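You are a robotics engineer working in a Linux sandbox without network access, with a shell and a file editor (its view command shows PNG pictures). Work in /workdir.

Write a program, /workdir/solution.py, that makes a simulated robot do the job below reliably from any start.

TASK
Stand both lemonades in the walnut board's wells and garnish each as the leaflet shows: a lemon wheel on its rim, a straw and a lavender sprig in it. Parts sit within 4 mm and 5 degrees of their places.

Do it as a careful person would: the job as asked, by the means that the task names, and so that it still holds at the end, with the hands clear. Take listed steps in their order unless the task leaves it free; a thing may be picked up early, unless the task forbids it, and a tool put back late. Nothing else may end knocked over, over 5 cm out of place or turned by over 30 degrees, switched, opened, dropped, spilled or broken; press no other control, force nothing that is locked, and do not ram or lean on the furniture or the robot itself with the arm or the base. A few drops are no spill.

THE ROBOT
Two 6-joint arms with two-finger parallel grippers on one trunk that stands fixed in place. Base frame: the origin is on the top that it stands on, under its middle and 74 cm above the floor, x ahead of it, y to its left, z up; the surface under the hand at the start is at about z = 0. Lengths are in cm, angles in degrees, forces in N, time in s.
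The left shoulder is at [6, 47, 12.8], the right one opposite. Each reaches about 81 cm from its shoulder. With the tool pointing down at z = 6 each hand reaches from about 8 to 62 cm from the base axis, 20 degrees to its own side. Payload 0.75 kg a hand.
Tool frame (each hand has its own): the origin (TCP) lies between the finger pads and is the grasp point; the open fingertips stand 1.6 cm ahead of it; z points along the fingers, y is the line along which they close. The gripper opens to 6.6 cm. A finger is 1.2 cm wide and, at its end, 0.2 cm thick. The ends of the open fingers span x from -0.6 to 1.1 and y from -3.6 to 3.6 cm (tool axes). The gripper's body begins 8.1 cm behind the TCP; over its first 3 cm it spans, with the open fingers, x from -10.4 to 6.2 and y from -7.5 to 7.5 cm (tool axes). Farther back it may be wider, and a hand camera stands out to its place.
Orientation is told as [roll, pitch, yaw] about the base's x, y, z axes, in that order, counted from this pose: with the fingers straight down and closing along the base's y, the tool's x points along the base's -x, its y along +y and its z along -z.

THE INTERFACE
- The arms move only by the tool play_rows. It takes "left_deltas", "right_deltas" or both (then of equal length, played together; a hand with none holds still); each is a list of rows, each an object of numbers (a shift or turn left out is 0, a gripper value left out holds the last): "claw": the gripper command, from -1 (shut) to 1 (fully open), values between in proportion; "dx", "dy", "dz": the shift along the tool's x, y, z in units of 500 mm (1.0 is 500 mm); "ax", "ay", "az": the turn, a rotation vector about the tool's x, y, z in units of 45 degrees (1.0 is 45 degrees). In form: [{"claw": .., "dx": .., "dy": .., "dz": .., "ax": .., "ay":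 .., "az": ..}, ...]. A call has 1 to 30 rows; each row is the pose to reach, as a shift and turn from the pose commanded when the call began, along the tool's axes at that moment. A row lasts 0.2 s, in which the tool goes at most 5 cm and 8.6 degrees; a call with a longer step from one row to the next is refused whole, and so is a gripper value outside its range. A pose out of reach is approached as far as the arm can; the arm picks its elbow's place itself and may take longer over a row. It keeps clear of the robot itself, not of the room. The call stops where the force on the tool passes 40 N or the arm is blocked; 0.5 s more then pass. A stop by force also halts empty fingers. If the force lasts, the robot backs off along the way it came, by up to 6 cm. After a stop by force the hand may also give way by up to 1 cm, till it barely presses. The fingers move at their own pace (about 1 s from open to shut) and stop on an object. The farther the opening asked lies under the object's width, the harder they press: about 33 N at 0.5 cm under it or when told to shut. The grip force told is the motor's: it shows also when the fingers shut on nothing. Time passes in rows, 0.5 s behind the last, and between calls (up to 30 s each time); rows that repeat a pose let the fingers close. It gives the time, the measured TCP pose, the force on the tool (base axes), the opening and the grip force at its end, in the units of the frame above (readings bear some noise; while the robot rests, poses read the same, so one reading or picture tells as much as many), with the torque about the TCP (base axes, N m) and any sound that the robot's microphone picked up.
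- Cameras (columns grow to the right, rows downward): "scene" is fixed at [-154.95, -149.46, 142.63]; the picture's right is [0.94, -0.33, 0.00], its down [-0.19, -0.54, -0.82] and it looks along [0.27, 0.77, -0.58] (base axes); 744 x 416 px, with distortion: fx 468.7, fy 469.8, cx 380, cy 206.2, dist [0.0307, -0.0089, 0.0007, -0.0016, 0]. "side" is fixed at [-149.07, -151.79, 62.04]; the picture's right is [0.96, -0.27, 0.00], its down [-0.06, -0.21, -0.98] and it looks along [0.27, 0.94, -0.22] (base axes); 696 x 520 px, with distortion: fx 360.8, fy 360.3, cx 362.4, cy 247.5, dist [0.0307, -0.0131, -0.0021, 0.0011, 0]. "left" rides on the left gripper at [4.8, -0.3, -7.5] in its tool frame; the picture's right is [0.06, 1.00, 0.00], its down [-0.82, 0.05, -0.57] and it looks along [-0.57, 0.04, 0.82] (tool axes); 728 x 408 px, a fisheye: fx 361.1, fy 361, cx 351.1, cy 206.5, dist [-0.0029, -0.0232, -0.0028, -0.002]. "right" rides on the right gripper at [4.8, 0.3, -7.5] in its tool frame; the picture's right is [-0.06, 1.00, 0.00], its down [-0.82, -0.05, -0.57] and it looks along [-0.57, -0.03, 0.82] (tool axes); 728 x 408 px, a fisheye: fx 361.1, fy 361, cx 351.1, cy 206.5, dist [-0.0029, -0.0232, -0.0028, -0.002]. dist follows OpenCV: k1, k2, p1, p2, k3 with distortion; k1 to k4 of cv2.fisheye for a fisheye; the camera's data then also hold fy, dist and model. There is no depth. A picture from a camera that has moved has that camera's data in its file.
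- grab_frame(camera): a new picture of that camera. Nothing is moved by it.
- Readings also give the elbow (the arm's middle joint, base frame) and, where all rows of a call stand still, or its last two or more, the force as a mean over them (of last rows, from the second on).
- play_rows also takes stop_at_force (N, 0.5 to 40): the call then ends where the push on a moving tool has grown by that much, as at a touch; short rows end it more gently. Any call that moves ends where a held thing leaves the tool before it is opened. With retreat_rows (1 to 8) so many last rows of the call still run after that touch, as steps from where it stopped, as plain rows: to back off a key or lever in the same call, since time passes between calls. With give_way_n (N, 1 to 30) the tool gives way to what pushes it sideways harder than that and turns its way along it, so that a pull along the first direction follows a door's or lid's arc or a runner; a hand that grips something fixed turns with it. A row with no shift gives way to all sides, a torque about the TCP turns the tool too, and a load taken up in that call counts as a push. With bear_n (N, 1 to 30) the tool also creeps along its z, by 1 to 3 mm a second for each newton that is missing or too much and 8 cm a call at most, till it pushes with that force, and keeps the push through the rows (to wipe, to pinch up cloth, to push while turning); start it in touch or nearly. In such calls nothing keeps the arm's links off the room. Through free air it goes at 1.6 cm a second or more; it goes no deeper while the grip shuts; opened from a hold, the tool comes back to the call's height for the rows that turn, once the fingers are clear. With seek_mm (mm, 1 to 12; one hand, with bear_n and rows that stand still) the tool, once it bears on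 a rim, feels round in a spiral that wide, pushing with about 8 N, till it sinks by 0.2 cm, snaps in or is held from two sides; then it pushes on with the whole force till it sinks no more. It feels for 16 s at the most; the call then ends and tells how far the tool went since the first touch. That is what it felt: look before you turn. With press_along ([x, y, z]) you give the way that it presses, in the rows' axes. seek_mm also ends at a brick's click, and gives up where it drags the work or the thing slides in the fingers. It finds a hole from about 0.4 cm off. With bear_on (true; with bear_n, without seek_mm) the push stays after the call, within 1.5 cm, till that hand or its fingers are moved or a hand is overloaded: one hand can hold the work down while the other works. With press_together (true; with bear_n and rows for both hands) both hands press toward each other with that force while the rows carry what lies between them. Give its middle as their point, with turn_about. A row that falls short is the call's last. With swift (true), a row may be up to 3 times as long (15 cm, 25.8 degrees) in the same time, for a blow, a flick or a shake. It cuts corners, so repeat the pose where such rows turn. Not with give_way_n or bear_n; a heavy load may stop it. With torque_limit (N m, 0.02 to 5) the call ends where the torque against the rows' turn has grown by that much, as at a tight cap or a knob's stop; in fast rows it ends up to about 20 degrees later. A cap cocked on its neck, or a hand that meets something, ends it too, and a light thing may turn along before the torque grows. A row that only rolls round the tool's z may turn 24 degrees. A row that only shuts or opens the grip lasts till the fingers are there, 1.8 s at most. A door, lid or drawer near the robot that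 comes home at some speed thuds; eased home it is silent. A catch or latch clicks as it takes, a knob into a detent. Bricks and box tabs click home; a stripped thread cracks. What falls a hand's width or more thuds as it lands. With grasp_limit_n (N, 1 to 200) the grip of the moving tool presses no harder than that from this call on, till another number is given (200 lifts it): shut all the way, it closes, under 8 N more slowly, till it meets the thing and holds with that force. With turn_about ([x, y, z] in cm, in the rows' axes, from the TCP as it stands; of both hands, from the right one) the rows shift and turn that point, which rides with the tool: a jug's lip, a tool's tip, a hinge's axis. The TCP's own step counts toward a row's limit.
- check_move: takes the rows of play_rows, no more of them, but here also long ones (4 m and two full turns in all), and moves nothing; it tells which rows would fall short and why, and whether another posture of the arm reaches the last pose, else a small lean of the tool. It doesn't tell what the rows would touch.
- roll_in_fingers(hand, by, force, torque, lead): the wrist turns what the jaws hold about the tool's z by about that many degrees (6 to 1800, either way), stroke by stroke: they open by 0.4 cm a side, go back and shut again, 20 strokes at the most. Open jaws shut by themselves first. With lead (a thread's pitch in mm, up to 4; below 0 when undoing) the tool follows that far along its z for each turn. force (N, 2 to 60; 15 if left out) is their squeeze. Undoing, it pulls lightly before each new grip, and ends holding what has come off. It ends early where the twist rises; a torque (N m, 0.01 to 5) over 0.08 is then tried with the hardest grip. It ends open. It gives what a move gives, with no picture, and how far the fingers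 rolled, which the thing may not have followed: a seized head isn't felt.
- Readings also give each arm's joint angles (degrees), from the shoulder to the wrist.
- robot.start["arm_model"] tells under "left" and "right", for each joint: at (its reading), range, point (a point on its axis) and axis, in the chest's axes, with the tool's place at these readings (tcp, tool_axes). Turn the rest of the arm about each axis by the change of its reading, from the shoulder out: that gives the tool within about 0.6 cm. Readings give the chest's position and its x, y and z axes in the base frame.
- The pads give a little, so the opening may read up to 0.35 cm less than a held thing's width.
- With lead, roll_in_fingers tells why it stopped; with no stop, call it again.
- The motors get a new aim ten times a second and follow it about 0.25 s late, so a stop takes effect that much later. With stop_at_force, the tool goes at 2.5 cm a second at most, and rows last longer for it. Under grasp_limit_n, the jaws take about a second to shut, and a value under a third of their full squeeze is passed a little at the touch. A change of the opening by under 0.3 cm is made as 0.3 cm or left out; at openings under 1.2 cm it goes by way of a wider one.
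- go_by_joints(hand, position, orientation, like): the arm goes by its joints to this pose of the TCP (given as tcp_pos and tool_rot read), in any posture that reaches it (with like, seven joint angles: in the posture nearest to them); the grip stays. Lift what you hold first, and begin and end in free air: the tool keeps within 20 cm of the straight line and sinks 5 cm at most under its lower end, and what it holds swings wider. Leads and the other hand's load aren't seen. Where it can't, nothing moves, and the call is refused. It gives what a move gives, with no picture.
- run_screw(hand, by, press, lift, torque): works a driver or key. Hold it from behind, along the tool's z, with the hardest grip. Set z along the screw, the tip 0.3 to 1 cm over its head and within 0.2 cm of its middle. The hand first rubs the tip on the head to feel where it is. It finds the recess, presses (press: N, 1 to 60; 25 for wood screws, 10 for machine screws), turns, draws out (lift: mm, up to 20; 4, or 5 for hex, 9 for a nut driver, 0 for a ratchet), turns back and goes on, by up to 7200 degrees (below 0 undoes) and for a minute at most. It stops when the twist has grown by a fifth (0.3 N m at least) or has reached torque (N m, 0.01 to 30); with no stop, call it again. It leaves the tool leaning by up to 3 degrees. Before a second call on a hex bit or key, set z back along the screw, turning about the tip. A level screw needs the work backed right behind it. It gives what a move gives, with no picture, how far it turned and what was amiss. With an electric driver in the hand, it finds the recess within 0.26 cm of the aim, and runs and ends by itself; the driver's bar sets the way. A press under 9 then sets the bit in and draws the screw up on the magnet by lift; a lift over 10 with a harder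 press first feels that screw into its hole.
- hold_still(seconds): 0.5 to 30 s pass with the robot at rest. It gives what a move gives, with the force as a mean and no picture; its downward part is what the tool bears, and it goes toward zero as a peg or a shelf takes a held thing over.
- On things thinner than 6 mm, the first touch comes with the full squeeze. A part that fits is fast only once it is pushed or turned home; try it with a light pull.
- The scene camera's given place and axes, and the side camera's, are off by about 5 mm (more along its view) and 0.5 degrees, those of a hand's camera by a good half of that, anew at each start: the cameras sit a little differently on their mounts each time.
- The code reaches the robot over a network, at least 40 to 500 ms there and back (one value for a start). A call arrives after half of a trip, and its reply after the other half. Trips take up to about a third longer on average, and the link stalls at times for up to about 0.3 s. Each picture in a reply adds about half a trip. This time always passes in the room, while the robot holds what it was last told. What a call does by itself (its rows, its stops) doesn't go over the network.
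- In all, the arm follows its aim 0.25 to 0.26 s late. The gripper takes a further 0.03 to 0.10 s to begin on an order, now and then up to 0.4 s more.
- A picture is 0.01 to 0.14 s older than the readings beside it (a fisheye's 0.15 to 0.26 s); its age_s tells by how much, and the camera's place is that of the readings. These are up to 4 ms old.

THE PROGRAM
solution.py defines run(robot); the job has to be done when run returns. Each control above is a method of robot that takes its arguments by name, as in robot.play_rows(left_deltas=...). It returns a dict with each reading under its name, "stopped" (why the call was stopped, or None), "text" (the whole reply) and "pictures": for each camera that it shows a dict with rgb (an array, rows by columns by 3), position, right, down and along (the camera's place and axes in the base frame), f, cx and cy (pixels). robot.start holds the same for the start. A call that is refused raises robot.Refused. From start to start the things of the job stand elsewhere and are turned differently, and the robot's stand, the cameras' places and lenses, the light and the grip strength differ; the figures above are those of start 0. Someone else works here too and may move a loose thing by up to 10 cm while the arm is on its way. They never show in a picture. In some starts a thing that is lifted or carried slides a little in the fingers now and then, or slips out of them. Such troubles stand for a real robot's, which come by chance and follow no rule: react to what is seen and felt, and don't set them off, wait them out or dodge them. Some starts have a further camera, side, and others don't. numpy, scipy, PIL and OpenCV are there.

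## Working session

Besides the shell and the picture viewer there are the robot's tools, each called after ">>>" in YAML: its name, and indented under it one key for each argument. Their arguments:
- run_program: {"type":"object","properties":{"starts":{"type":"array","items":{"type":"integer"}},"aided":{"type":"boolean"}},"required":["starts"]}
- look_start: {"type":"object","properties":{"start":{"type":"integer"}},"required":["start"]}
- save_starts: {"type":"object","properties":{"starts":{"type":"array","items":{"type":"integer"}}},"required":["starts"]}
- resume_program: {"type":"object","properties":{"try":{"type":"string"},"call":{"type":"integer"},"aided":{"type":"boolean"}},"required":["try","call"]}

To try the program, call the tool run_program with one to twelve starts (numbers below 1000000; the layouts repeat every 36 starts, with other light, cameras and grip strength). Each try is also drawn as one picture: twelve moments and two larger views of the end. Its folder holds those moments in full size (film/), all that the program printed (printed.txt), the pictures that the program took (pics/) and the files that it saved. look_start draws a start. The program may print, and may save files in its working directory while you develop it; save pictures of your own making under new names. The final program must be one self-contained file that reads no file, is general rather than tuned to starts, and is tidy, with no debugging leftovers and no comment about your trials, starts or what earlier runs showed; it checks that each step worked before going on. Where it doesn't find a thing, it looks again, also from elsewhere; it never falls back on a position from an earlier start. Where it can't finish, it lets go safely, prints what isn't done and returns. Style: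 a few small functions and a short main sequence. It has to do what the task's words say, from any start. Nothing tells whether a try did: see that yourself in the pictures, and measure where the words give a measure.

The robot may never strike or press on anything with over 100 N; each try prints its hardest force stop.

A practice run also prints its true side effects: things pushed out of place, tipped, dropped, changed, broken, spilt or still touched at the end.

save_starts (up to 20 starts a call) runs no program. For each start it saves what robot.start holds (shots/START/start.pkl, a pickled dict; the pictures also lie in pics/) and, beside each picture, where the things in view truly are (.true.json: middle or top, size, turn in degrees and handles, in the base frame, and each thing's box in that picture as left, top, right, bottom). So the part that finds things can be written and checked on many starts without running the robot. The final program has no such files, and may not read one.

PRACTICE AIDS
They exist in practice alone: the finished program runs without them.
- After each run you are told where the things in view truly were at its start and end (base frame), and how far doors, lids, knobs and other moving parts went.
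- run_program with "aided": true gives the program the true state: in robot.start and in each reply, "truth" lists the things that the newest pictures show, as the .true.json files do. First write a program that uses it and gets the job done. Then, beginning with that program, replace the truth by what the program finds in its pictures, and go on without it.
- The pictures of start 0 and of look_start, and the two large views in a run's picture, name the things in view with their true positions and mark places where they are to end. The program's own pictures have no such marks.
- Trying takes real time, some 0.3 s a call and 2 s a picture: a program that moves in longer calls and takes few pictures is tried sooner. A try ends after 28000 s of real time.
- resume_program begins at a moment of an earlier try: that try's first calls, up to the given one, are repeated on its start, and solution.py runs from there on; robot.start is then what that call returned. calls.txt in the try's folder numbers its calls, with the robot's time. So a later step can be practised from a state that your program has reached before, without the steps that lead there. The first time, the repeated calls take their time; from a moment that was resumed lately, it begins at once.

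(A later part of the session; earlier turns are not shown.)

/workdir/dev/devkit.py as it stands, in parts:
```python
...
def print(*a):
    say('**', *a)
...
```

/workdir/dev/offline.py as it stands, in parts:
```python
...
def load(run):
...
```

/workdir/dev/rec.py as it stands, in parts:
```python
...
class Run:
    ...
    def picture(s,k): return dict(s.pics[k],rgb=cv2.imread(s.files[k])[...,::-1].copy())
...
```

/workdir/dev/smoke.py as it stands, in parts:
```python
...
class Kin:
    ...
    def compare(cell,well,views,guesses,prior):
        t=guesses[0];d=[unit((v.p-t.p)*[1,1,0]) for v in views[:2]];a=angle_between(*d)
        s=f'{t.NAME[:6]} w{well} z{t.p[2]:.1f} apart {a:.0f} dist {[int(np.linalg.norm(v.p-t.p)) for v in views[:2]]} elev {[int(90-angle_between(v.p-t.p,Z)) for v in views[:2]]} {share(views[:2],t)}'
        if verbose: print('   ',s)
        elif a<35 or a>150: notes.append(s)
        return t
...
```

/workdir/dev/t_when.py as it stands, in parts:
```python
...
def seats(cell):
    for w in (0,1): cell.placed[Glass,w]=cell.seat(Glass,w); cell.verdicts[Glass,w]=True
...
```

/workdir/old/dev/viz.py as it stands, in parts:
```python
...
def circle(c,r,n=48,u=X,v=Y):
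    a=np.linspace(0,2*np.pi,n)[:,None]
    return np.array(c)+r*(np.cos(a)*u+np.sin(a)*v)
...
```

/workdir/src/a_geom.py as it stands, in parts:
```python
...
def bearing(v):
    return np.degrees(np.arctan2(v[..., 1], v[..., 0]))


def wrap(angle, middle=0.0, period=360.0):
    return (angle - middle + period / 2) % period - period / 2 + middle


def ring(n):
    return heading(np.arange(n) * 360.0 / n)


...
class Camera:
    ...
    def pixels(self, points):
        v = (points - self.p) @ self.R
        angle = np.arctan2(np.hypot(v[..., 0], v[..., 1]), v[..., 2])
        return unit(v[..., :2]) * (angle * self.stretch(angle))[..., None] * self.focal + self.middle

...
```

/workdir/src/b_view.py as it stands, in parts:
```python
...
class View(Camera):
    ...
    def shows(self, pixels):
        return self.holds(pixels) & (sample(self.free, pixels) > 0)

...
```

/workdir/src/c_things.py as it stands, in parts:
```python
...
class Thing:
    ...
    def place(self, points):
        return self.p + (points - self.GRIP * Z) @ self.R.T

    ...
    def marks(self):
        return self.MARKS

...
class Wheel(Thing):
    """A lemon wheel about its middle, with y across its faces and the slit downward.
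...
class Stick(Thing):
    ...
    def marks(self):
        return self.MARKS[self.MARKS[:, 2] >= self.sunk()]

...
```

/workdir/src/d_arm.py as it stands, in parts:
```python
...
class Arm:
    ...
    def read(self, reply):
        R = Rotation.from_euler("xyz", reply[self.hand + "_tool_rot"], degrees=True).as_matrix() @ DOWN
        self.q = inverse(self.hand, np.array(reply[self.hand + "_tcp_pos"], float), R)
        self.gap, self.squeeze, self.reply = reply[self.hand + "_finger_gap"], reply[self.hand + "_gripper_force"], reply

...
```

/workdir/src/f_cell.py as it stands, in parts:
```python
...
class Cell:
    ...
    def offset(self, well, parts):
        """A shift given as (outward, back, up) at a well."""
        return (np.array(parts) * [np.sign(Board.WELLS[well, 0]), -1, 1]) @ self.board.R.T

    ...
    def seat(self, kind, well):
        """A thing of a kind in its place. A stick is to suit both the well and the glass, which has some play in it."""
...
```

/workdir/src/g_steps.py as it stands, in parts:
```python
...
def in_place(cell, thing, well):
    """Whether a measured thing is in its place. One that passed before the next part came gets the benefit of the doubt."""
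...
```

View /tmp/v1.png

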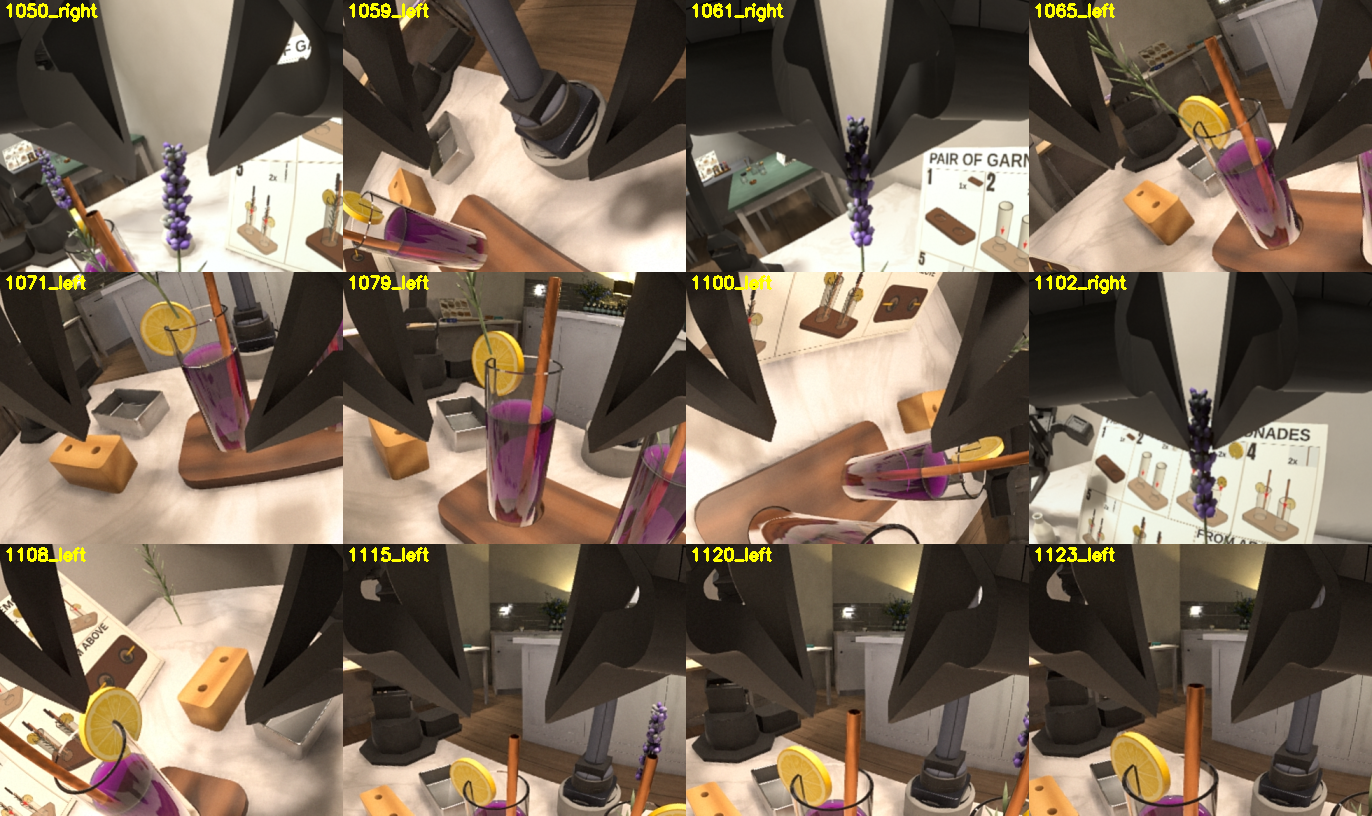

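View /tmp/v.png

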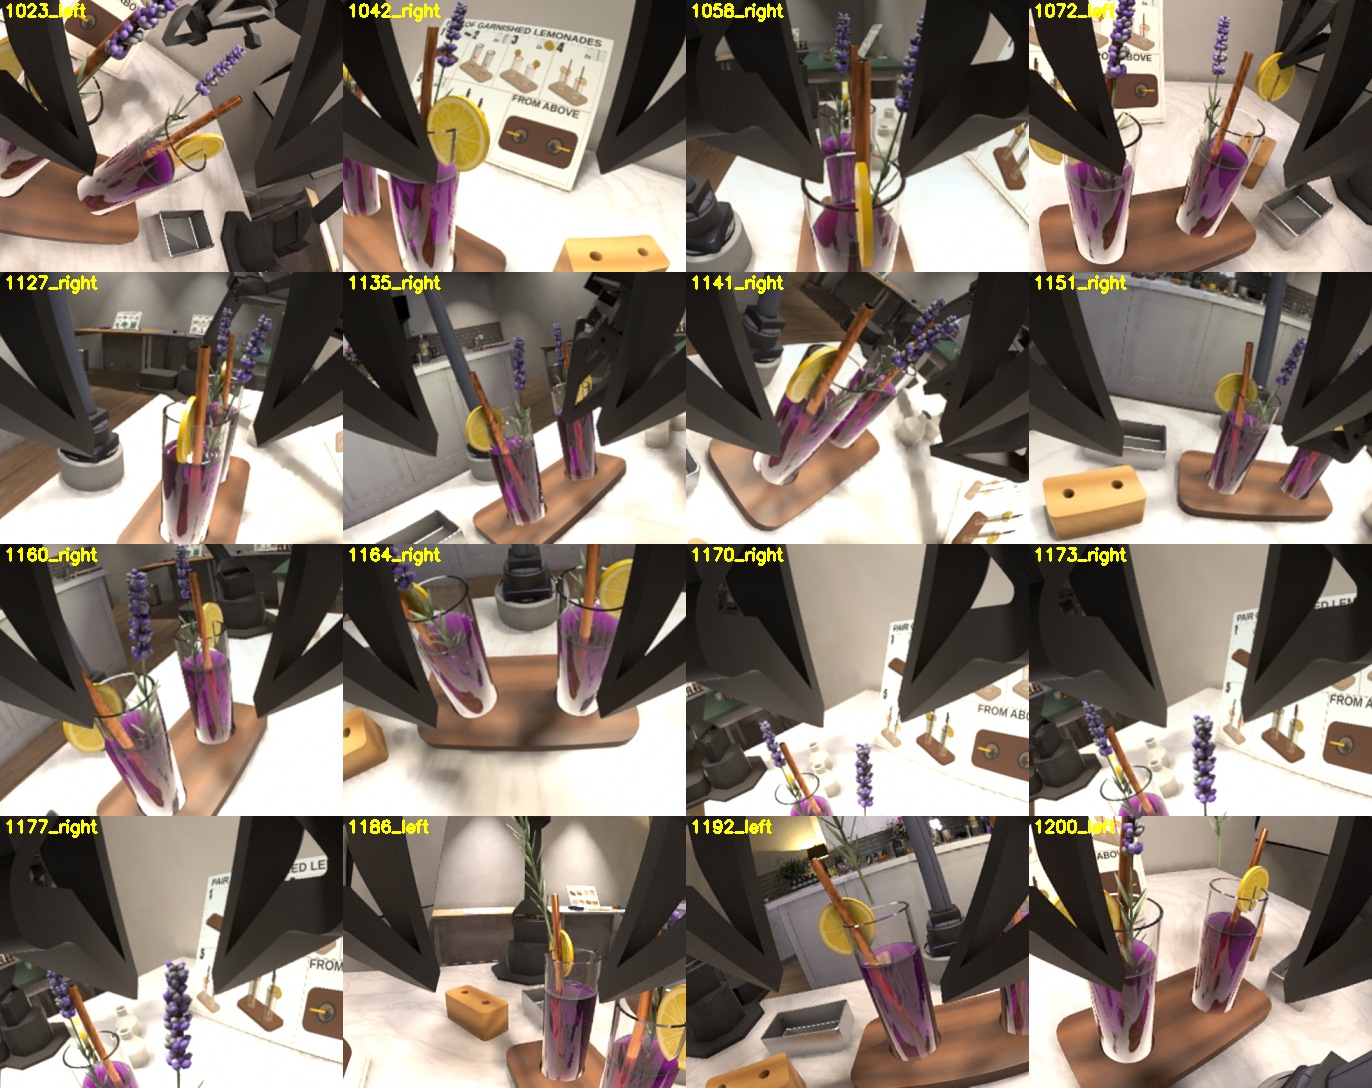

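```bash
cd /workdir; cat >> dev/t_when.py <<'E'
def wheel(cell,V,w,ks,guess=None):
    views=[V(k) for k in ks]; s=cell.seat(Wheel,w)
    t=compare(cell,w,views,[guess or s],Wheel.LOOSE); s=cell.seat(Wheel,w)
    M=np.array([cell.offset(w,X),cell.offset(w,Y),Z]);m=t.marks().mean(0)
    return f'Wheel{w} {ks[0]}..{ks[-1]}: off(out,back,up) {M@(t.place(m)-s.place(m))} lean {np.degrees(M[:2]@t.R[:,2])} twist {wrap(bearing(t.R[:,0])-bearing(s.R[:,0]),0,180):.1f} ok {in_place(cell,t,w)}'
E
cat > /tmp/a.py <<'E'
exec(open('/workdir/dev/t_when.py').read())
for run,jobs in (('114_start88',((0,(461,467,471,473)),(0,(1379,1383,1387,1389)),(0,(1393,1397,1401,1379,1383,1387,1389)),(0,(1493,1498,1502,1504)))),
  ('114_start93',((1,(546,550,554,556)),(1,(1007,1012,1017,1019)),(1,(1023,1028,1033,1007,1012,1017,1019)),(1,(1127,1131,1135,1137)),(1,(1186,1192,1200)))),
  ('114_start89',((0,(987,991,996,998)),(0,(1404,1409,1414,1416)),(0,(1714,1718,1722,1725)),(0,(2134,2138,2142,2144)),(0,(2148,2153,2157,2159))))):
    cell,V=load(run);seats(cell);print(run)
    for w in (0,1): cell.placed[Straw,w]=cell.seat(Straw,w)
    for w,ks in jobs:
        seats(cell)
        try: print(wheel(cell,V,w,ks))
        except Trouble as e: print(ks,e)
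E
time python3 /tmp/a.py
```

```text
114_start88
Wheel0 461..473: off(out,back,up) [-0.09  0.07  0.06] lean [-0.2  -0.78] twist -1.4 ok True
Wheel0 1379..1389: off(out,back,up) [ 0.01 -0.26  0.05] lean [-0.41 -0.35] twist 13.9 ok False
Wheel0 1393..1389: off(out,back,up) [-0.01 -0.24  0.07] lean [-0.57 -0.44] twist 11.5 ok False
Wheel0 1493..1504: off(out,back,up) [-0.06  0.01  0.02] lean [-0.9  -0.59] twist 0.2 ok True
114_start93
Wheel1 546..556: off(out,back,up) [-0.05  0.16 -0.01] lean [-0.59 -0.24] twist -4.9 ok True
Wheel1 1007..1019: off(out,back,up) [-0.05  0.3   0.11] lean [-0.06 -0.64] twist 0.3 ok True
Wheel1 1023..1019: off(out,back,up) [-0.01  0.26  0.08] lean [-0.   -0.59] twist 1.4 ok True
Wheel1 1127..1137: off(out,back,up) [0.02 0.19 0.06] lean [-0.86  0.16] twist 2.6 ok True
Wheel1 1186..1200: off(out,back,up) [-0.1   0.23  0.04] lean [-0.4  -0.07] twist 1.6 ok True
114_start89
Wheel0 987..998: off(out,back,up) [-0.08  0.04  0.01] lean [-0.38  0.47] twist -0.1 ok True
Wheel0 1404..1416: off(out,back,up) [-0.06 -0.17  0.01] lean [ 0.07 -0.03] twist 0.5 ok True
Wheel0 1714..1725: off(out,back,up) [0.03 0.11 0.1 ] lean [ 0.08 -0.24] twist -1.1 ok True
Wheel0 2134..2144: off(out,back,up) [-0.47  1.38  0.01] lean [ 0.23 -0.48] twist -16.7 ok False
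Wheel0 2148..2159: off(out,back,up) [-0.45  1.27  0.16] lean [ 0.25 -0.45] twist -18.6 ok False
real	0m32.630s
user	0m37.706s
sys	0m0.427s
```

```bash
cd /workdir; cat >> dev/t_when.py <<'E'
def wheel_over(V,ks,t,half=70,n=6,size=240):
    ims=[]
    for k in ks:
        v=V(k);c=v.pixels(t.place(0*Z)[None])
        if not v.shows(c)[0]: continue
        im=cv2.resize(v.picture['rgb'][...,::-1].copy(),None,fx=2,fy=2)
        for q in v.pixels(t.place(2.5*ring(24)[:,[0,2,1]])): cv2.circle(im,tuple(int(x) for x in 2*q+.5),2,(0,255,0),-1)
        h=int(np.clip(2*361*4.5/np.linalg.norm(v.p-t.p),60,300));c=(2*c[0]).astype(int)+400;im=cv2.copyMakeBorder(im,400,400,400,400,0)
        im=cv2.resize(im[c[1]-h:c[1]+h,c[0]-h:c[0]+h][::-1,::-1],(size,size),interpolation=cv2.INTER_AREA)
        cv2.putText(im,str(k)+v.arm.hand[0],(4,16),0,0.55,(0,255,255),2);ims.append(im)
    ims+=[0*ims[0]]*(-len(ims)%n)
    cv2.imwrite('/tmp/v.png',np.vstack([np.hstack(ims[i:i+n]) for i in range(0,len(ims),n)]))
E
cat > /tmp/a.py <<'E'
exec(open('/workdir/dev/t_when.py').read())
cell,V=load('114_start89');seats(cell)
ks=[k for k in V.keys if 1722<=k<=2140 and (V(k).arm.hand=='left' or k<1792)]
wheel_over(V,ks,cell.seat(Wheel,0),n=8,size=190)
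E
time python3 /tmp/a.py
```

```text
real	0m12.227s
user	0m11.533s
sys	0m0.557s
```

View /tmp/v.png

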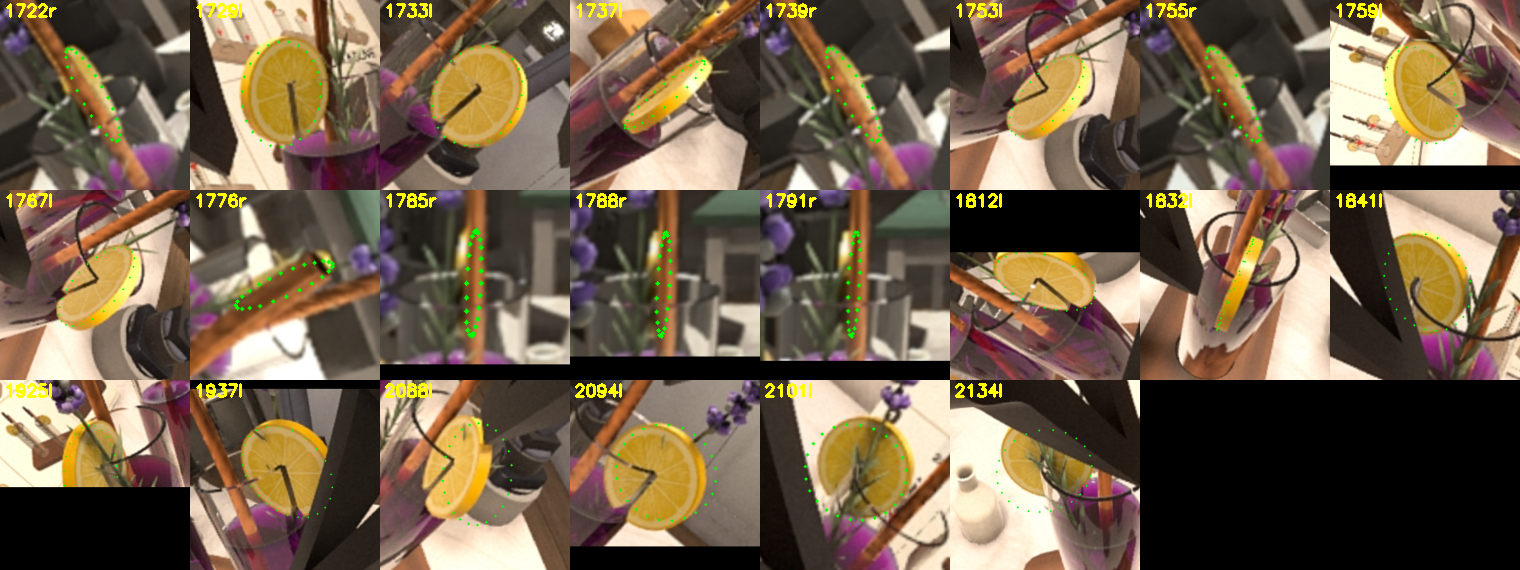

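```bash
cd /workdir; wc -l src/*.py; cat src/z_main.py; cat src/g_steps.py
```

```text
  172 src/a_geom.py
  172 src/b_view.py
  353 src/c_things.py
  211 src/d_arm.py
  137 src/e_plan.py
  210 src/f_cell.py
  386 src/g_steps.py
   86 src/z_main.py
 1727 total


# ---------------------------------------------------------------- the job

# In the leaflet's order; each arm serves the well that is farther from it first.
PARTS = [(Glass, RIGHT_WELL), (Glass, LEFT_WELL), (Wheel, LEFT_WELL), (Wheel, RIGHT_WELL),
         (Straw, LEFT_WELL), (Straw, RIGHT_WELL), (Sprig, RIGHT_WELL), (Sprig, LEFT_WELL)]
PATIENCE = 9  # setbacks after which a part is left as it is


def advance(cell, kind, well):
    """Take the next step toward having one part in its place. Only a sprig may wait in a hand meanwhile."""
    holder = next((arm for arm in cell.arms.values() if type(arm.held) is kind), None)
    loaded = [arm for arm in cell.arms.values() if arm.held]
    if (kind, well) in cell.placed and (kind, well) not in cell.verdicts:
        inspect(cell, well)
    elif holder and (kind, well) not in cell.placed:
        place(cell, holder, well)
    elif holder or any(type(arm.held) is not Sprig for arm in loaded):
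        put_back(cell, holder or next(arm for arm in loaded if type(arm.held) is not Sprig))
    elif kind is Straw and (Sprig, well) in cell.placed and not loaded:
        pick(cell, Sprig, well)
    else:
        pick(cell, kind, well)


def recover(cell, kind, trouble):
    """Find out how things stand after a step has failed."""
    if isinstance(trouble, Slipped):
        arm, thing = trouble.arm, trouble.thing
        arm.grip(OPEN)
        arm.move(backed(arm.pose, 6), step=0.8)
        if not cell.note(thing):
            search(cell, type(thing))
    elif isinstance(trouble, Missing):
        search(cell, kind)


def open_parts(cell):
    """The parts that are not known to be in place and can still be worked on."""
    return [(kind, well) for kind, well in PARTS if not cell.verdicts.get((kind, well))
            and cell.setbacks[kind, well] < PATIENCE and (kind is Glass or cell.verdicts.get((Glass, well)))]


def attempt(step, *arguments):
    """Take a step; gives what went wrong, if anything did."""
    try:
        step(*arguments)
    except Trouble as trouble:
        print(trouble)
        return trouble


def assemble(cell):
    while open_parts(cell):
        kind, well = open_parts(cell)[0]
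        trouble = attempt(advance, cell, kind, well)
        if trouble:
            cell.setbacks[kind, well] += 1
            attempt(recover, cell, kind, trouble)


def review(cell):
    """Check all the garnish and mend what is amiss, until a round has needed no mending."""
    setbacks = None
    while setbacks != cell.setbacks:
        setbacks = cell.setbacks.copy()
        for kind, well in cell.sound(Wheel, Straw, Sprig):
            cell.disturb(well, [kind])
        assemble(cell)


def run(robot):
    cell = Cell(robot)
    for arm in cell.arms.values():
        attempt(arm.move, shifted(arm.pose, 6 * arm.homeward + (30.5 - arm.pose[2]) * Z))
    if any(attempt(get_ready, cell) is None for _ in range(3)):
        assemble(cell)
        review(cell)
    for arm in cell.arms.values():
        if arm.held:
            attempt(put_back, cell, arm)
        attempt(cell.park, arm)
    for kind, well in PARTS:
        if not cell.verdicts.get((kind, well)):
            print(f"Not done: {name_of(kind, well)} is not seen in its place.")


# ---------------------------------------------------------------- measuring from near by

WATCHING = spread(0.35, 0.6)  # a view that the things in it correct
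FAR = 1.5, 0.8, 0.4, 0.15, 0.08  # reaches for a thing that may be well off its pose


def look_at(cell, arm, things, count=2, keep_off=()):
    """Pictures of some things, from near by and from directions that differ; the newest first.

    Each has as its companion a picture by the other hand.
    """
    marks = [thing.place(thing.marks()) for thing in things]
    obstacles = cell.obstacles(arm) + list(keep_off)
    poses, eyes, seen = vantages(arm, np.vstack(marks), (16, 36), obstacles, cell.screens(arm))
    shares = [part.mean(1) + 0.03 for part in np.split(seen, np.cumsum([len(points) for points in marks])[:-1], 1)]
    sights = eyes - np.vstack(marks).mean(0)
    worth = np.prod(shares, 0) / np.linalg.norm(sights, axis=1) / (1 + ((angle_between(sights, Z) - 62) / 30) ** 2)
    level = unit(sights * [1, 1, 0])
    apart = np.abs(np.cross(level[:, None], level)[..., 2])
    gain, chosen, views = np.max(worth * apart / (150 + effort(poses[:, None], poses)), 1), [], []
    for _ in range(count):
        chosen.append(travel_to_best(arm, poses, worth * gain / (150 + effort(arm.pose, poses)), obstacles))
        gain = apart[chosen].min(0)
        views.insert(0, arm.look())
        if cell.other(arm).held:
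            views[0].companion = cell.other(arm).look()
    return views


def sight(views, thing, prior):
    """Measure a thing as the newest view has it, which comes first."""
    fit = measure(views, [thing], [FIXED] + [STRAY] * (len(views) - 1) + [prior], FAR)
    if quality(fit) < 0.17 or quality(fit, views=0) < 0.12:
        raise Missing(f"the {thing.NAME} is not where it was")
    return fit.things[0]


def compare(cell, well, views, guesses, prior):
    """Measure a thing, from the best of some guesses, together with the board and what else is in place at a well."""
    keys = [key for key in cell.sound(*KINDS) if key[1] == well]
    others, watching = [cell.board] + [cell.placed[key] for key in keys], [WATCHING] * len(views)
    spreads = [FIXED] + [spread((0.2, 0.2, 0.05), 1.0 * (kind is Wheel)) for kind, _ in keys]
    if len(guesses) > 1:
        near = measure(views, others, watching + spreads).views
        fits = [measure(near, [guess], [FIXED] * len(views) + [prior], (1.2, 0.6, 0.3, 0.15)) for guess in guesses]
        guesses = max(fits, key=quality).things
    fits = [measure(views, guesses + others, watching + [prior] + spreads, reaches) for reaches in (FAR, FAR[2:])]
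    fit = max(fits, key=lambda fit: fit.hits.sum())
    if quality(fit, 1) < 0.1 and quality(fit, min(len(others), 2)) < 0.15:
        raise Missing("the board is not where it was")
    if quality(fit) < 0.14:
        raise Trouble(f"the {guesses[0].NAME} is not clearly seen at its place")
    cell.placed.update((key, thing) for key, thing in zip(keys, fit.things[2:]) if key[0] is not Wheel)
    return fit.things[0]


def drift(held, height, before, after):
    """How far a stick has moved at some height, across the fingers and along itself, between two pictures by that hand."""
    cells = grid((-1.5, -2), (1.5, 2), 0.01)
    points = held.place(height * Z) + cells[..., :1] * Y + cells[..., 1:] * held.R[:, 2]
    old, new = (view.at(held.HUE, view.pixels(view.tool[0] + points @ view.tool[1].T)) for view in (before, after))
    match = cv2.matchTemplate(np.float32(new), np.float32(old[40:-40, 80:-80]), cv2.TM_CCOEFF_NORMED)
    return (np.array(np.unravel_index(np.argmax(match), match.shape)) - (40, 80)) / 100


def crept(held, before, after):
    """How a stick sits in the fingers in one picture by that hand, given how it sits in another.

    It may slide along itself and swing about the grip. A swing toward the camera shows as a drift down its lower part.
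    """
    top, low = (drift(held, height, before, after) for height in held.WATCHED)
    if max(abs(top[0]), abs(low[0])) > 0.08:
        raise Trouble(f"the {held.NAME} has turned in the fingers")
    aside, up = (low - top) * (np.abs(low - top) > held.BLUR)
    ray, axis = held.place(held.WATCHED[1] * Z) - (before.p - before.tool[0]) @ before.tool[1], held.R[:, 2]
    swung = np.cross(aside * Y - up * ray / (ray @ axis), axis) / (held.GRIP - held.WATCHED[1])
    return held.moved(np.r_[top[1] * axis, np.degrees(swung)])


def plumb(cell, views, stick):
    """Measure a stick in the other hand finely. The straws that stand already show what is upright."""
    own, count, straws = views[0].companion, len(views), cell.sound(Straw)
    held = stick.seen_from(*own.tool)
    for view in views:
        then = crept(held, own, view.companion).carried(*view.companion.tool)
        view.lag = np.r_[then.p - stick.p, turned_by(then.R @ stick.R.T)]
    spreads = [spread(0.2, 1)] + [spread((0.2, 0.2, 0.1), 0)] * len(straws)
    things = [stick.bare(), *straws.values(), cell.board]
    fit = measure(views, things, [WATCHING] * count + spreads + [FIXED], (0.6, 0.4, 0.25, 0.12))
    fit = measure(fit.views, fit.things[:-1], [spread(0.1, 0.3)] * count + spreads, (0.3, 0.15, 0.08, 0.05))
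    if np.sqrt(np.diag(fit.covariance)[6 * count + 3:][:2]).max() > 0.35:
        raise Trouble(f"the {stick.NAME} is not clearly seen beside its glass")
    cell.placed.update(zip(straws, fit.things[1:]))
    return type(stick)(fit.things[0].p, fit.things[0].R)


def in_place(cell, thing, well):
    """Whether a measured thing is in its place. One that passed before the next part came gets the benefit of the doubt."""
    seat, middle = cell.seat(type(thing), well), thing.marks().mean(0)
    angle, doubt = angle_between(thing.R[:, 2], Z), 1
    if isinstance(thing, Wheel):
        twist = wrap(bearing(thing.R[:, 0]) - bearing(seat.R[:, 0]), 0, 180)
        angle = np.hypot(angle, 0.6 * twist)  # pictures tell a twist only roughly
        doubt = 1.5 if (Straw, well) in cell.placed else 1
    elif isinstance(thing, Straw) and angle < 2.5:
        doubt = 1.35 if (Sprig, well) in cell.placed else 1
    return angle < 4.8 and np.linalg.norm((thing.place(middle) - seat.place(middle)) @ seat.R / thing.LEEWAY) < doubt


def inspect(cell, well):
    """Measure the parts at a well that have no verdict, and give them one; a bad one only after a second look."""
    kinds = [kind for kind in KINDS if (kind, well) in cell.placed and (kind, well) not in cell.verdicts]
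    glass, views = cell.placed[Glass, well], []
    arm = max(cell.arms.values(), key=lambda arm: (not arm.held, np.linalg.norm(arm.tool[0] - glass.p)))
    toppled = [np.array([[*glass.p[:2], 4, 14, 18], [*glass.p[:2], 6.5, 18, 25]])] if (Straw, well) in cell.placed else []
    for _ in range(2):
        things = [cell.board if Glass in kinds else glass] + [cell.placed[kind, well] for kind in kinds]
        views = look_at(cell, arm, things, 3, toppled) + (views or [cell.other(arm).look()])
        for kind, thing in zip(kinds, things[1:]):
            thing = cell.placed[kind, well] = compare(cell, well, views, [thing] + thing.slumped(glass), kind.LOOSE)
            cell.verdicts[kind, well] = in_place(cell, thing, well)
            if cell.verdicts[kind, well] and kind is not Wheel:
                seat, middle = cell.seat(kind, well), thing.marks().mean(0)
                off = (thing.place(middle) - seat.place(middle)) * [1, 1, 0]
                cell.placed[kind, well] = kind(seat.p + off, swing(thing.R[:, 2], seat.R[:, 2]) @ thing.R)
        kinds = [kind for kind in kinds if not cell.verdicts[kind, well]]
        if not kinds:
            return
    print(*(f"{name_of(kind, well)} is not in its place" for kind in kinds), sep="\n")


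# ---------------------------------------------------------------- taking and setting things

PINCH = np.array([0.35, 0, 1.05])  # where the fingers hold a thing, in tool axes


def hand_pose(arm, held, p, R):
    """The tool's pose at which a held thing has its grip point at p and the axes R."""
    axes = R @ held.R.T
    return pose_of(arm.hand, p - axes @ held.p, axes)


def stances(arm, held, thing, spins, way, obstacles, whim, costs=0):
    """From which sides the open hand can have hold of a thing, also at some shifts from there. A whim varies the choice.

    Gives a few that differ, the best first: how badly each goes, and the thing turned to suit.
    How near the hand may come to the first obstacle, the robot's own body, is left to the robot.
    """
    R = thing.R @ about(Z, spins)
    poses = hand_pose(arm, held, thing.p, R)
    sweep = np.array([backed(poses, back) for back in (0, 2, 5, 9)] +
                     [shifted(poses, by * [1, 1, share]) for by in way for share in (0.3, 0.6, 1)])
    clear, room = clearance(arm, sweep, obstacles, thing.WIDE).min(0), joint_room(arm, sweep).min(0)
    cost = costs + np.sum(np.maximum(3 - clear, 0) ** 2, -1) + 0.02 * np.maximum(15 - room, 0) ** 2
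    cost += 1e-4 * np.sum(arm.joints(poses)[:, 3::2] ** 2, -1) + min(whim, 2) * RANDOM.random(len(cost))
    score = (clear[:, 1:].min(-1) > 0) * (room > 1) / (1 + cost)
    best = [int(i) for _, _, i in peaks(score, np.c_[heading(spins)[:, :2], range(len(R))], 3, 0.5)]
    return [(cost[i], type(thing)(thing.p, R[i])) for i in best]


def settings(cell, arm, held, well, obstacles, whim=0):
    """The stances for setting a held thing at a well."""
    seat, way = cell.seat(type(held), well), cell.offset(well, held.STAGES)
    return stances(arm, held, seat, held.SIDES, way, obstacles, whim, held.COSTS)


def grasps_for(cell, arm, thing, well, obstacles):
    """Grasps for both taking a thing and setting it, the best first.

    Each has the thing turned to suit, and the thing in tool axes before (met) and after (held) the pads have righted it.
    """
    kind, grasps = type(thing), []
    way, whim = cell.way_out(thing, well), cell.setbacks[kind, well]
    for pitch in kind.PITCHES:
        held = kind(PINCH, axes_of(np.array([0, 0, 0, 0, pitch, 0.0])).T)
        for (second, _), tilt in product(settings(cell, arm, held, well, obstacles)[:1], kind.TILTS):
            met = kind(PINCH, held.R @ about(X, tilt))
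            for first, turned in stances(arm, met, thing, kind.SPINS, way, obstacles, whim, kind.HARMS):
                cost = first + second + 0.05 * abs(pitch - kind.PITCHES[0]) + 0.15 * abs(tilt)
                grasps.append(SimpleNamespace(cost=cost, turned=turned, met=met, held=held))
    return sorted(grasps, key=lambda grasp: grasp.cost)


def close_in(arm, met, thing, views, prior):
    """Bring the open fingers round a thing, measuring it anew on the way, and grip it."""
    for back in (4.5, 2, 0):
        views = [arm.look()] + views
        thing = sight(views, thing, prior)
        goal = backed(hand_pose(arm, met, thing.p, thing.R), back)
        arm.settle(goal, 0.25 if back else 0.1, tries=4)
        if np.linalg.norm(arm.tool[0] - goal[:3]) > 0.6:
            raise Trouble(f"something keeps the fingers from the {thing.NAME}")
    arm.grip(thing.GAP, thing.GAP, force=thing.FORCE)
    if arm.squeeze < 1.2 or not 0.15 < arm.gap < thing.GAP + 0.95:
        raise Missing(f"the fingers have missed the {thing.NAME}")
    return thing


def take(cell, arm, known, well, prior):
    """Look at a thing, grip it so that it can be set at a well, and lift it."""
    arm.grip(OPEN)
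    views = look_at(cell, arm, [known])
    thing = sight(views, known, prior)
    arm.grip(thing.WIDE)
    grasps, lift = grasps_for(cell, arm, thing, well, cell.obstacles(arm, known)), cell.way_out(thing, well)[-1]
    poses = [hand_pose(arm, grasp.met, thing.p, grasp.turned.R) for grasp in grasps]
    ways = [[backed(pose, 9), *shifted(np.array([backed(pose, 9), pose, shifted(pose, lift)]), SIDE[arm.hand] * Y)]
            for pose in poses]
    grasp, start = grasps[travel(arm, ways, cell.obstacles(arm))], arm.pose
    arm.spin = grasp.turned.R.T @ thing.R
    try:
        thing = close_in(arm, grasp.met, grasp.turned, views, prior)
    except Trouble:
        arm.grip(thing.WIDE)
        arm.move(start, step=1)
        raise
    way = [shifted(arm.pose, by) for by in cell.way_out(thing, well)]
    cell.forget(known)
    arm.held, arm.origin = grasp.held, (way[-1], arm.pose)
    arm.move(*way, step=0.6)


def pick(cell, kind, well):
    """Take a thing for a well: the one that is there already, with either hand, else the handiest one in stock."""
    if (kind, well) in cell.placed:
        options = [(arm, cell.placed[kind, well]) for arm in cell.arms.values() if not arm.held]
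        prior = kind.LOOSE
        cell.setbacks[kind, well] += 1
        cell.verdicts.pop((kind, well), None)
        cell.disturb(well)
    else:
        options = [(cell.arms[kind.HAND], thing) for thing in cell.stock if type(thing) is kind]
        prior = kind.SPREAD
    if not options:
        raise Missing(f"no {kind.NAME} is to be seen")
    for arm, _ in options:
        cell.park(cell.other(arm))
    grasps = [grasps_for(cell, arm, thing, well, cell.obstacles(arm, thing)) for arm, thing in options]
    costs = [each[0].cost if each else np.inf for each in grasps]
    take(cell, *options[np.argmin(costs)], well, prior)


def let_go(cell, arm):
    """Open the fingers little by little, and draw them back."""
    thing, arm.held = arm.held.carried(*arm.tool), None
    cell.note(type(thing)(thing.p, thing.R @ arm.spin))
    arm.grip(*(arm.gap + 0.42 * np.arange(1, 4)), thing.WIDE)
    arm.move(backed(arm.pose, 8), step=0.8)
    arm.grip(OPEN)


def put_back(cell, arm):
    """Return a held thing to where it was taken from."""
    travel(arm, arm.origin[:1], cell.obstacles(arm))
    arm.settle(arm.origin[0])
    arm.move(arm.origin[1], step=0.4)
    let_go(cell, arm)


def watch(cell, arm, well, goal):
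    """Measure how a glass or wheel sits in the fingers, against its place, with pictures by both hands."""
    thing = arm.held.carried(*arm.tool)
    way = np.vstack([np.linspace(arm.pose, goal, 4), [backed(goal, 8)]])
    base = cell.board if isinstance(thing, Glass) else cell.placed[Glass, well]
    views = look_at(cell, cell.other(arm), [thing, base], 2, [as_obstacle(*arm.balls(way, OPEN))])
    guesses = [arm.held.slid(-down).carried(*arm.tool) for down in thing.SLIDES]
    thing = compare(cell, well, views + [views[0].companion], guesses, thing.HELD)
    arm.held = thing.seen_from(*arm.tool)
    return thing


def fit_in(cell, arm, well, pose_at):
    """Lower a glass into its well, or a wheel onto its rim, stage by stage."""
    kind = type(arm.held)
    if kind is Wheel:
        arm.grip(kind.GAP, kind.GAP, force=kind.FIRM)
    for stage in kind.STAGES[:-1]:
        arm.settle(pose_at(stage))
        watch(cell, arm, well, pose_at(0 * Z))
        arm.settle(pose_at(stage), 0.07)
    arm.settle(pose_at(kind.STAGES[-1]), 0.1, tries=3, step=0.5)
    arm.move(pose_at(kind.DROP * Z), step=0.15)
    if not in_place(cell, watch(cell, arm, well, pose_at(0 * Z)), well):
        raise Trouble(f"the {kind.NAME} did not go into its place")


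def risk_of(cell, arm, well):
    """Above 1, the held stick may not stay in its place if it is let go now."""
    stick, seat, ends = arm.held.carried(*arm.tool), cell.seat(type(arm.held), well), np.outer([0, Straw.LENGTH], Z)
    return stick.risk(*(stick.place(ends) - seat.place(ends) - stick.DROP * Z) @ seat.R)


def track(arm, before):
    """Allow for how the held stick has crept since a picture by that hand. Gives the picture to go by from now on."""
    after = arm.look()
    held = crept(arm.held, before, after)
    if np.abs(held.place(0 * Z) - arm.held.place(0 * Z)).max() < 0.05:
        return before
    arm.held = held
    return after


def reckon(arm, head, foot):
    """Take the held sprig's head and foot to be off by so much."""
    change = np.r_[head, np.degrees(np.cross(Z, head - foot) / Sprig.GRIP)]
    arm.held = arm.held.carried(*arm.tool).moved(change).seen_from(*arm.tool)


def stays(arm, seat):
    """Ease the fingers off a sprig, and tell whether to leave it so.

    If its head follows one of them, its foot is off the other way. It is then gripped again, unless it has slid
    toward the fingertips, which would wedge it against the straw.
    """
    held, across, jaws, arm.held = arm.held, seat.R[:, 0], arm.tool[1][:, 1], None
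    arm.grip(1.35)
    before = arm.look()
    arm.grip(1.75, 1.75)
    after = arm.look()
    moved = drift(held, held.GRIP - 2.2, before, after)[0] + (after.tool[0] - before.tool[0]) @ jaws
    slid, sunk = moved / (across @ jaws), (seat.p - held.carried(*arm.tool).p) * Z
    arm.held = held
    if abs(moved) < 0.08 or slid * across @ arm.tool[1][:, 2] > 0.04:
        return True
    arm.grip(held.GAP, held.GAP, force=held.FORCE)
    reckon(arm, sunk + slid * across - moved * jaws, sunk - 0.2 * np.sign(slid) * across)
    return False


def measure_held(cell, arm, well):
    """Measure a stick beside its glass, where all of it shows. Gives a picture of how it then sits in the fingers."""
    neighbours = [thing for (_, at), thing in cell.sound(Glass, Straw).items() if at == well]
    views = look_at(cell, cell.other(arm), [arm.held.carried(*arm.tool).bare(), *neighbours], 6)
    stick = compare(cell, well, views + [views[0].companion], [arm.held.carried(*arm.tool)], arm.held.HELD)
    arm.held = plumb(cell, views, stick).seen_from(*arm.tool)
    cell.park(cell.other(arm))
    return views[0].companion


def stand_in(cell, arm, well, pose_at):
    """Hold a stick just above its glass's bottom. A sprig is set to err toward the side where it can be caught."""
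    kind, (_, beside, high, over, low) = type(arm.held), arm.held.STAGES
    arm.settle(pose_at(beside), 0.2)
    before, seat = measure_held(cell, arm, well), cell.seat(kind, well)
    if kind is Sprig:
        wedging = seat.R[:, 0] * np.clip(4 * seat.R[:, 0] @ arm.tool[1][:, 2], -1, 1)
        reckon(arm, 0.06 * wedging, -0.11 * wedging)
    arm.move(pose_at(high), step=1.2)
    arm.settle(pose_at(over), 0.15, tries=3)
    arm.settle(pose_at(low), 0.15, tries=2, step=0.6)
    for tries in range(40):
        goal = pose_at(kind.DROP * Z)
        arm.move(run_up(arm, pose_at(low), goal, cell.obstacles(arm)), goal, step=0.7)
        if risk_of(cell, arm, well) < 1 + tries / 40:
            before = track(arm, before)
            if risk_of(cell, arm, well) < 1.4 + tries / 40:
                if kind is Straw or stays(arm, seat):
                    return
                before = arm.look()
    raise Trouble(f"the arm does not come to rest with the {kind.NAME} at its place")


def place(cell, arm, well):
    """Bring the held thing to its place and let go of it there; if that goes amiss, lift it clear again."""
    def pose_at(stage, turned=None):
        seat, R = cell.seat(kind, well), (turned or chosen).R
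        return hand_pose(arm, arm.held, seat.p + cell.offset(well, stage), swing(R[:, 2], seat.R[:, 2]) @ R)

    kind = type(arm.held)
    cell.park(cell.other(arm))
    obstacles = cell.obstacles(arm)
    sides = settings(cell, arm, arm.held, well, obstacles, cell.setbacks[kind, well])
    _, chosen = sides[travel(arm, [[pose_at(stage, turned) for stage in kind.STAGES] for _, turned in sides], obstacles)]
    clear = pose_at(kind.STAGES[:, 2].max() * Z)[2]
    try:
        (stand_in if issubclass(kind, Stick) else fit_in)(cell, arm, well, pose_at)
    except Slipped:
        raise
    except Trouble:
        cell.disturb(well)
        aside = shifted(arm.pose, cell.offset(well, kind.STAGES[-1]))
        arm.move(aside, np.r_[aside[:2], max(clear, aside[2]), aside[3:]], step=0.6)
        raise
    let_go(cell, arm)
```

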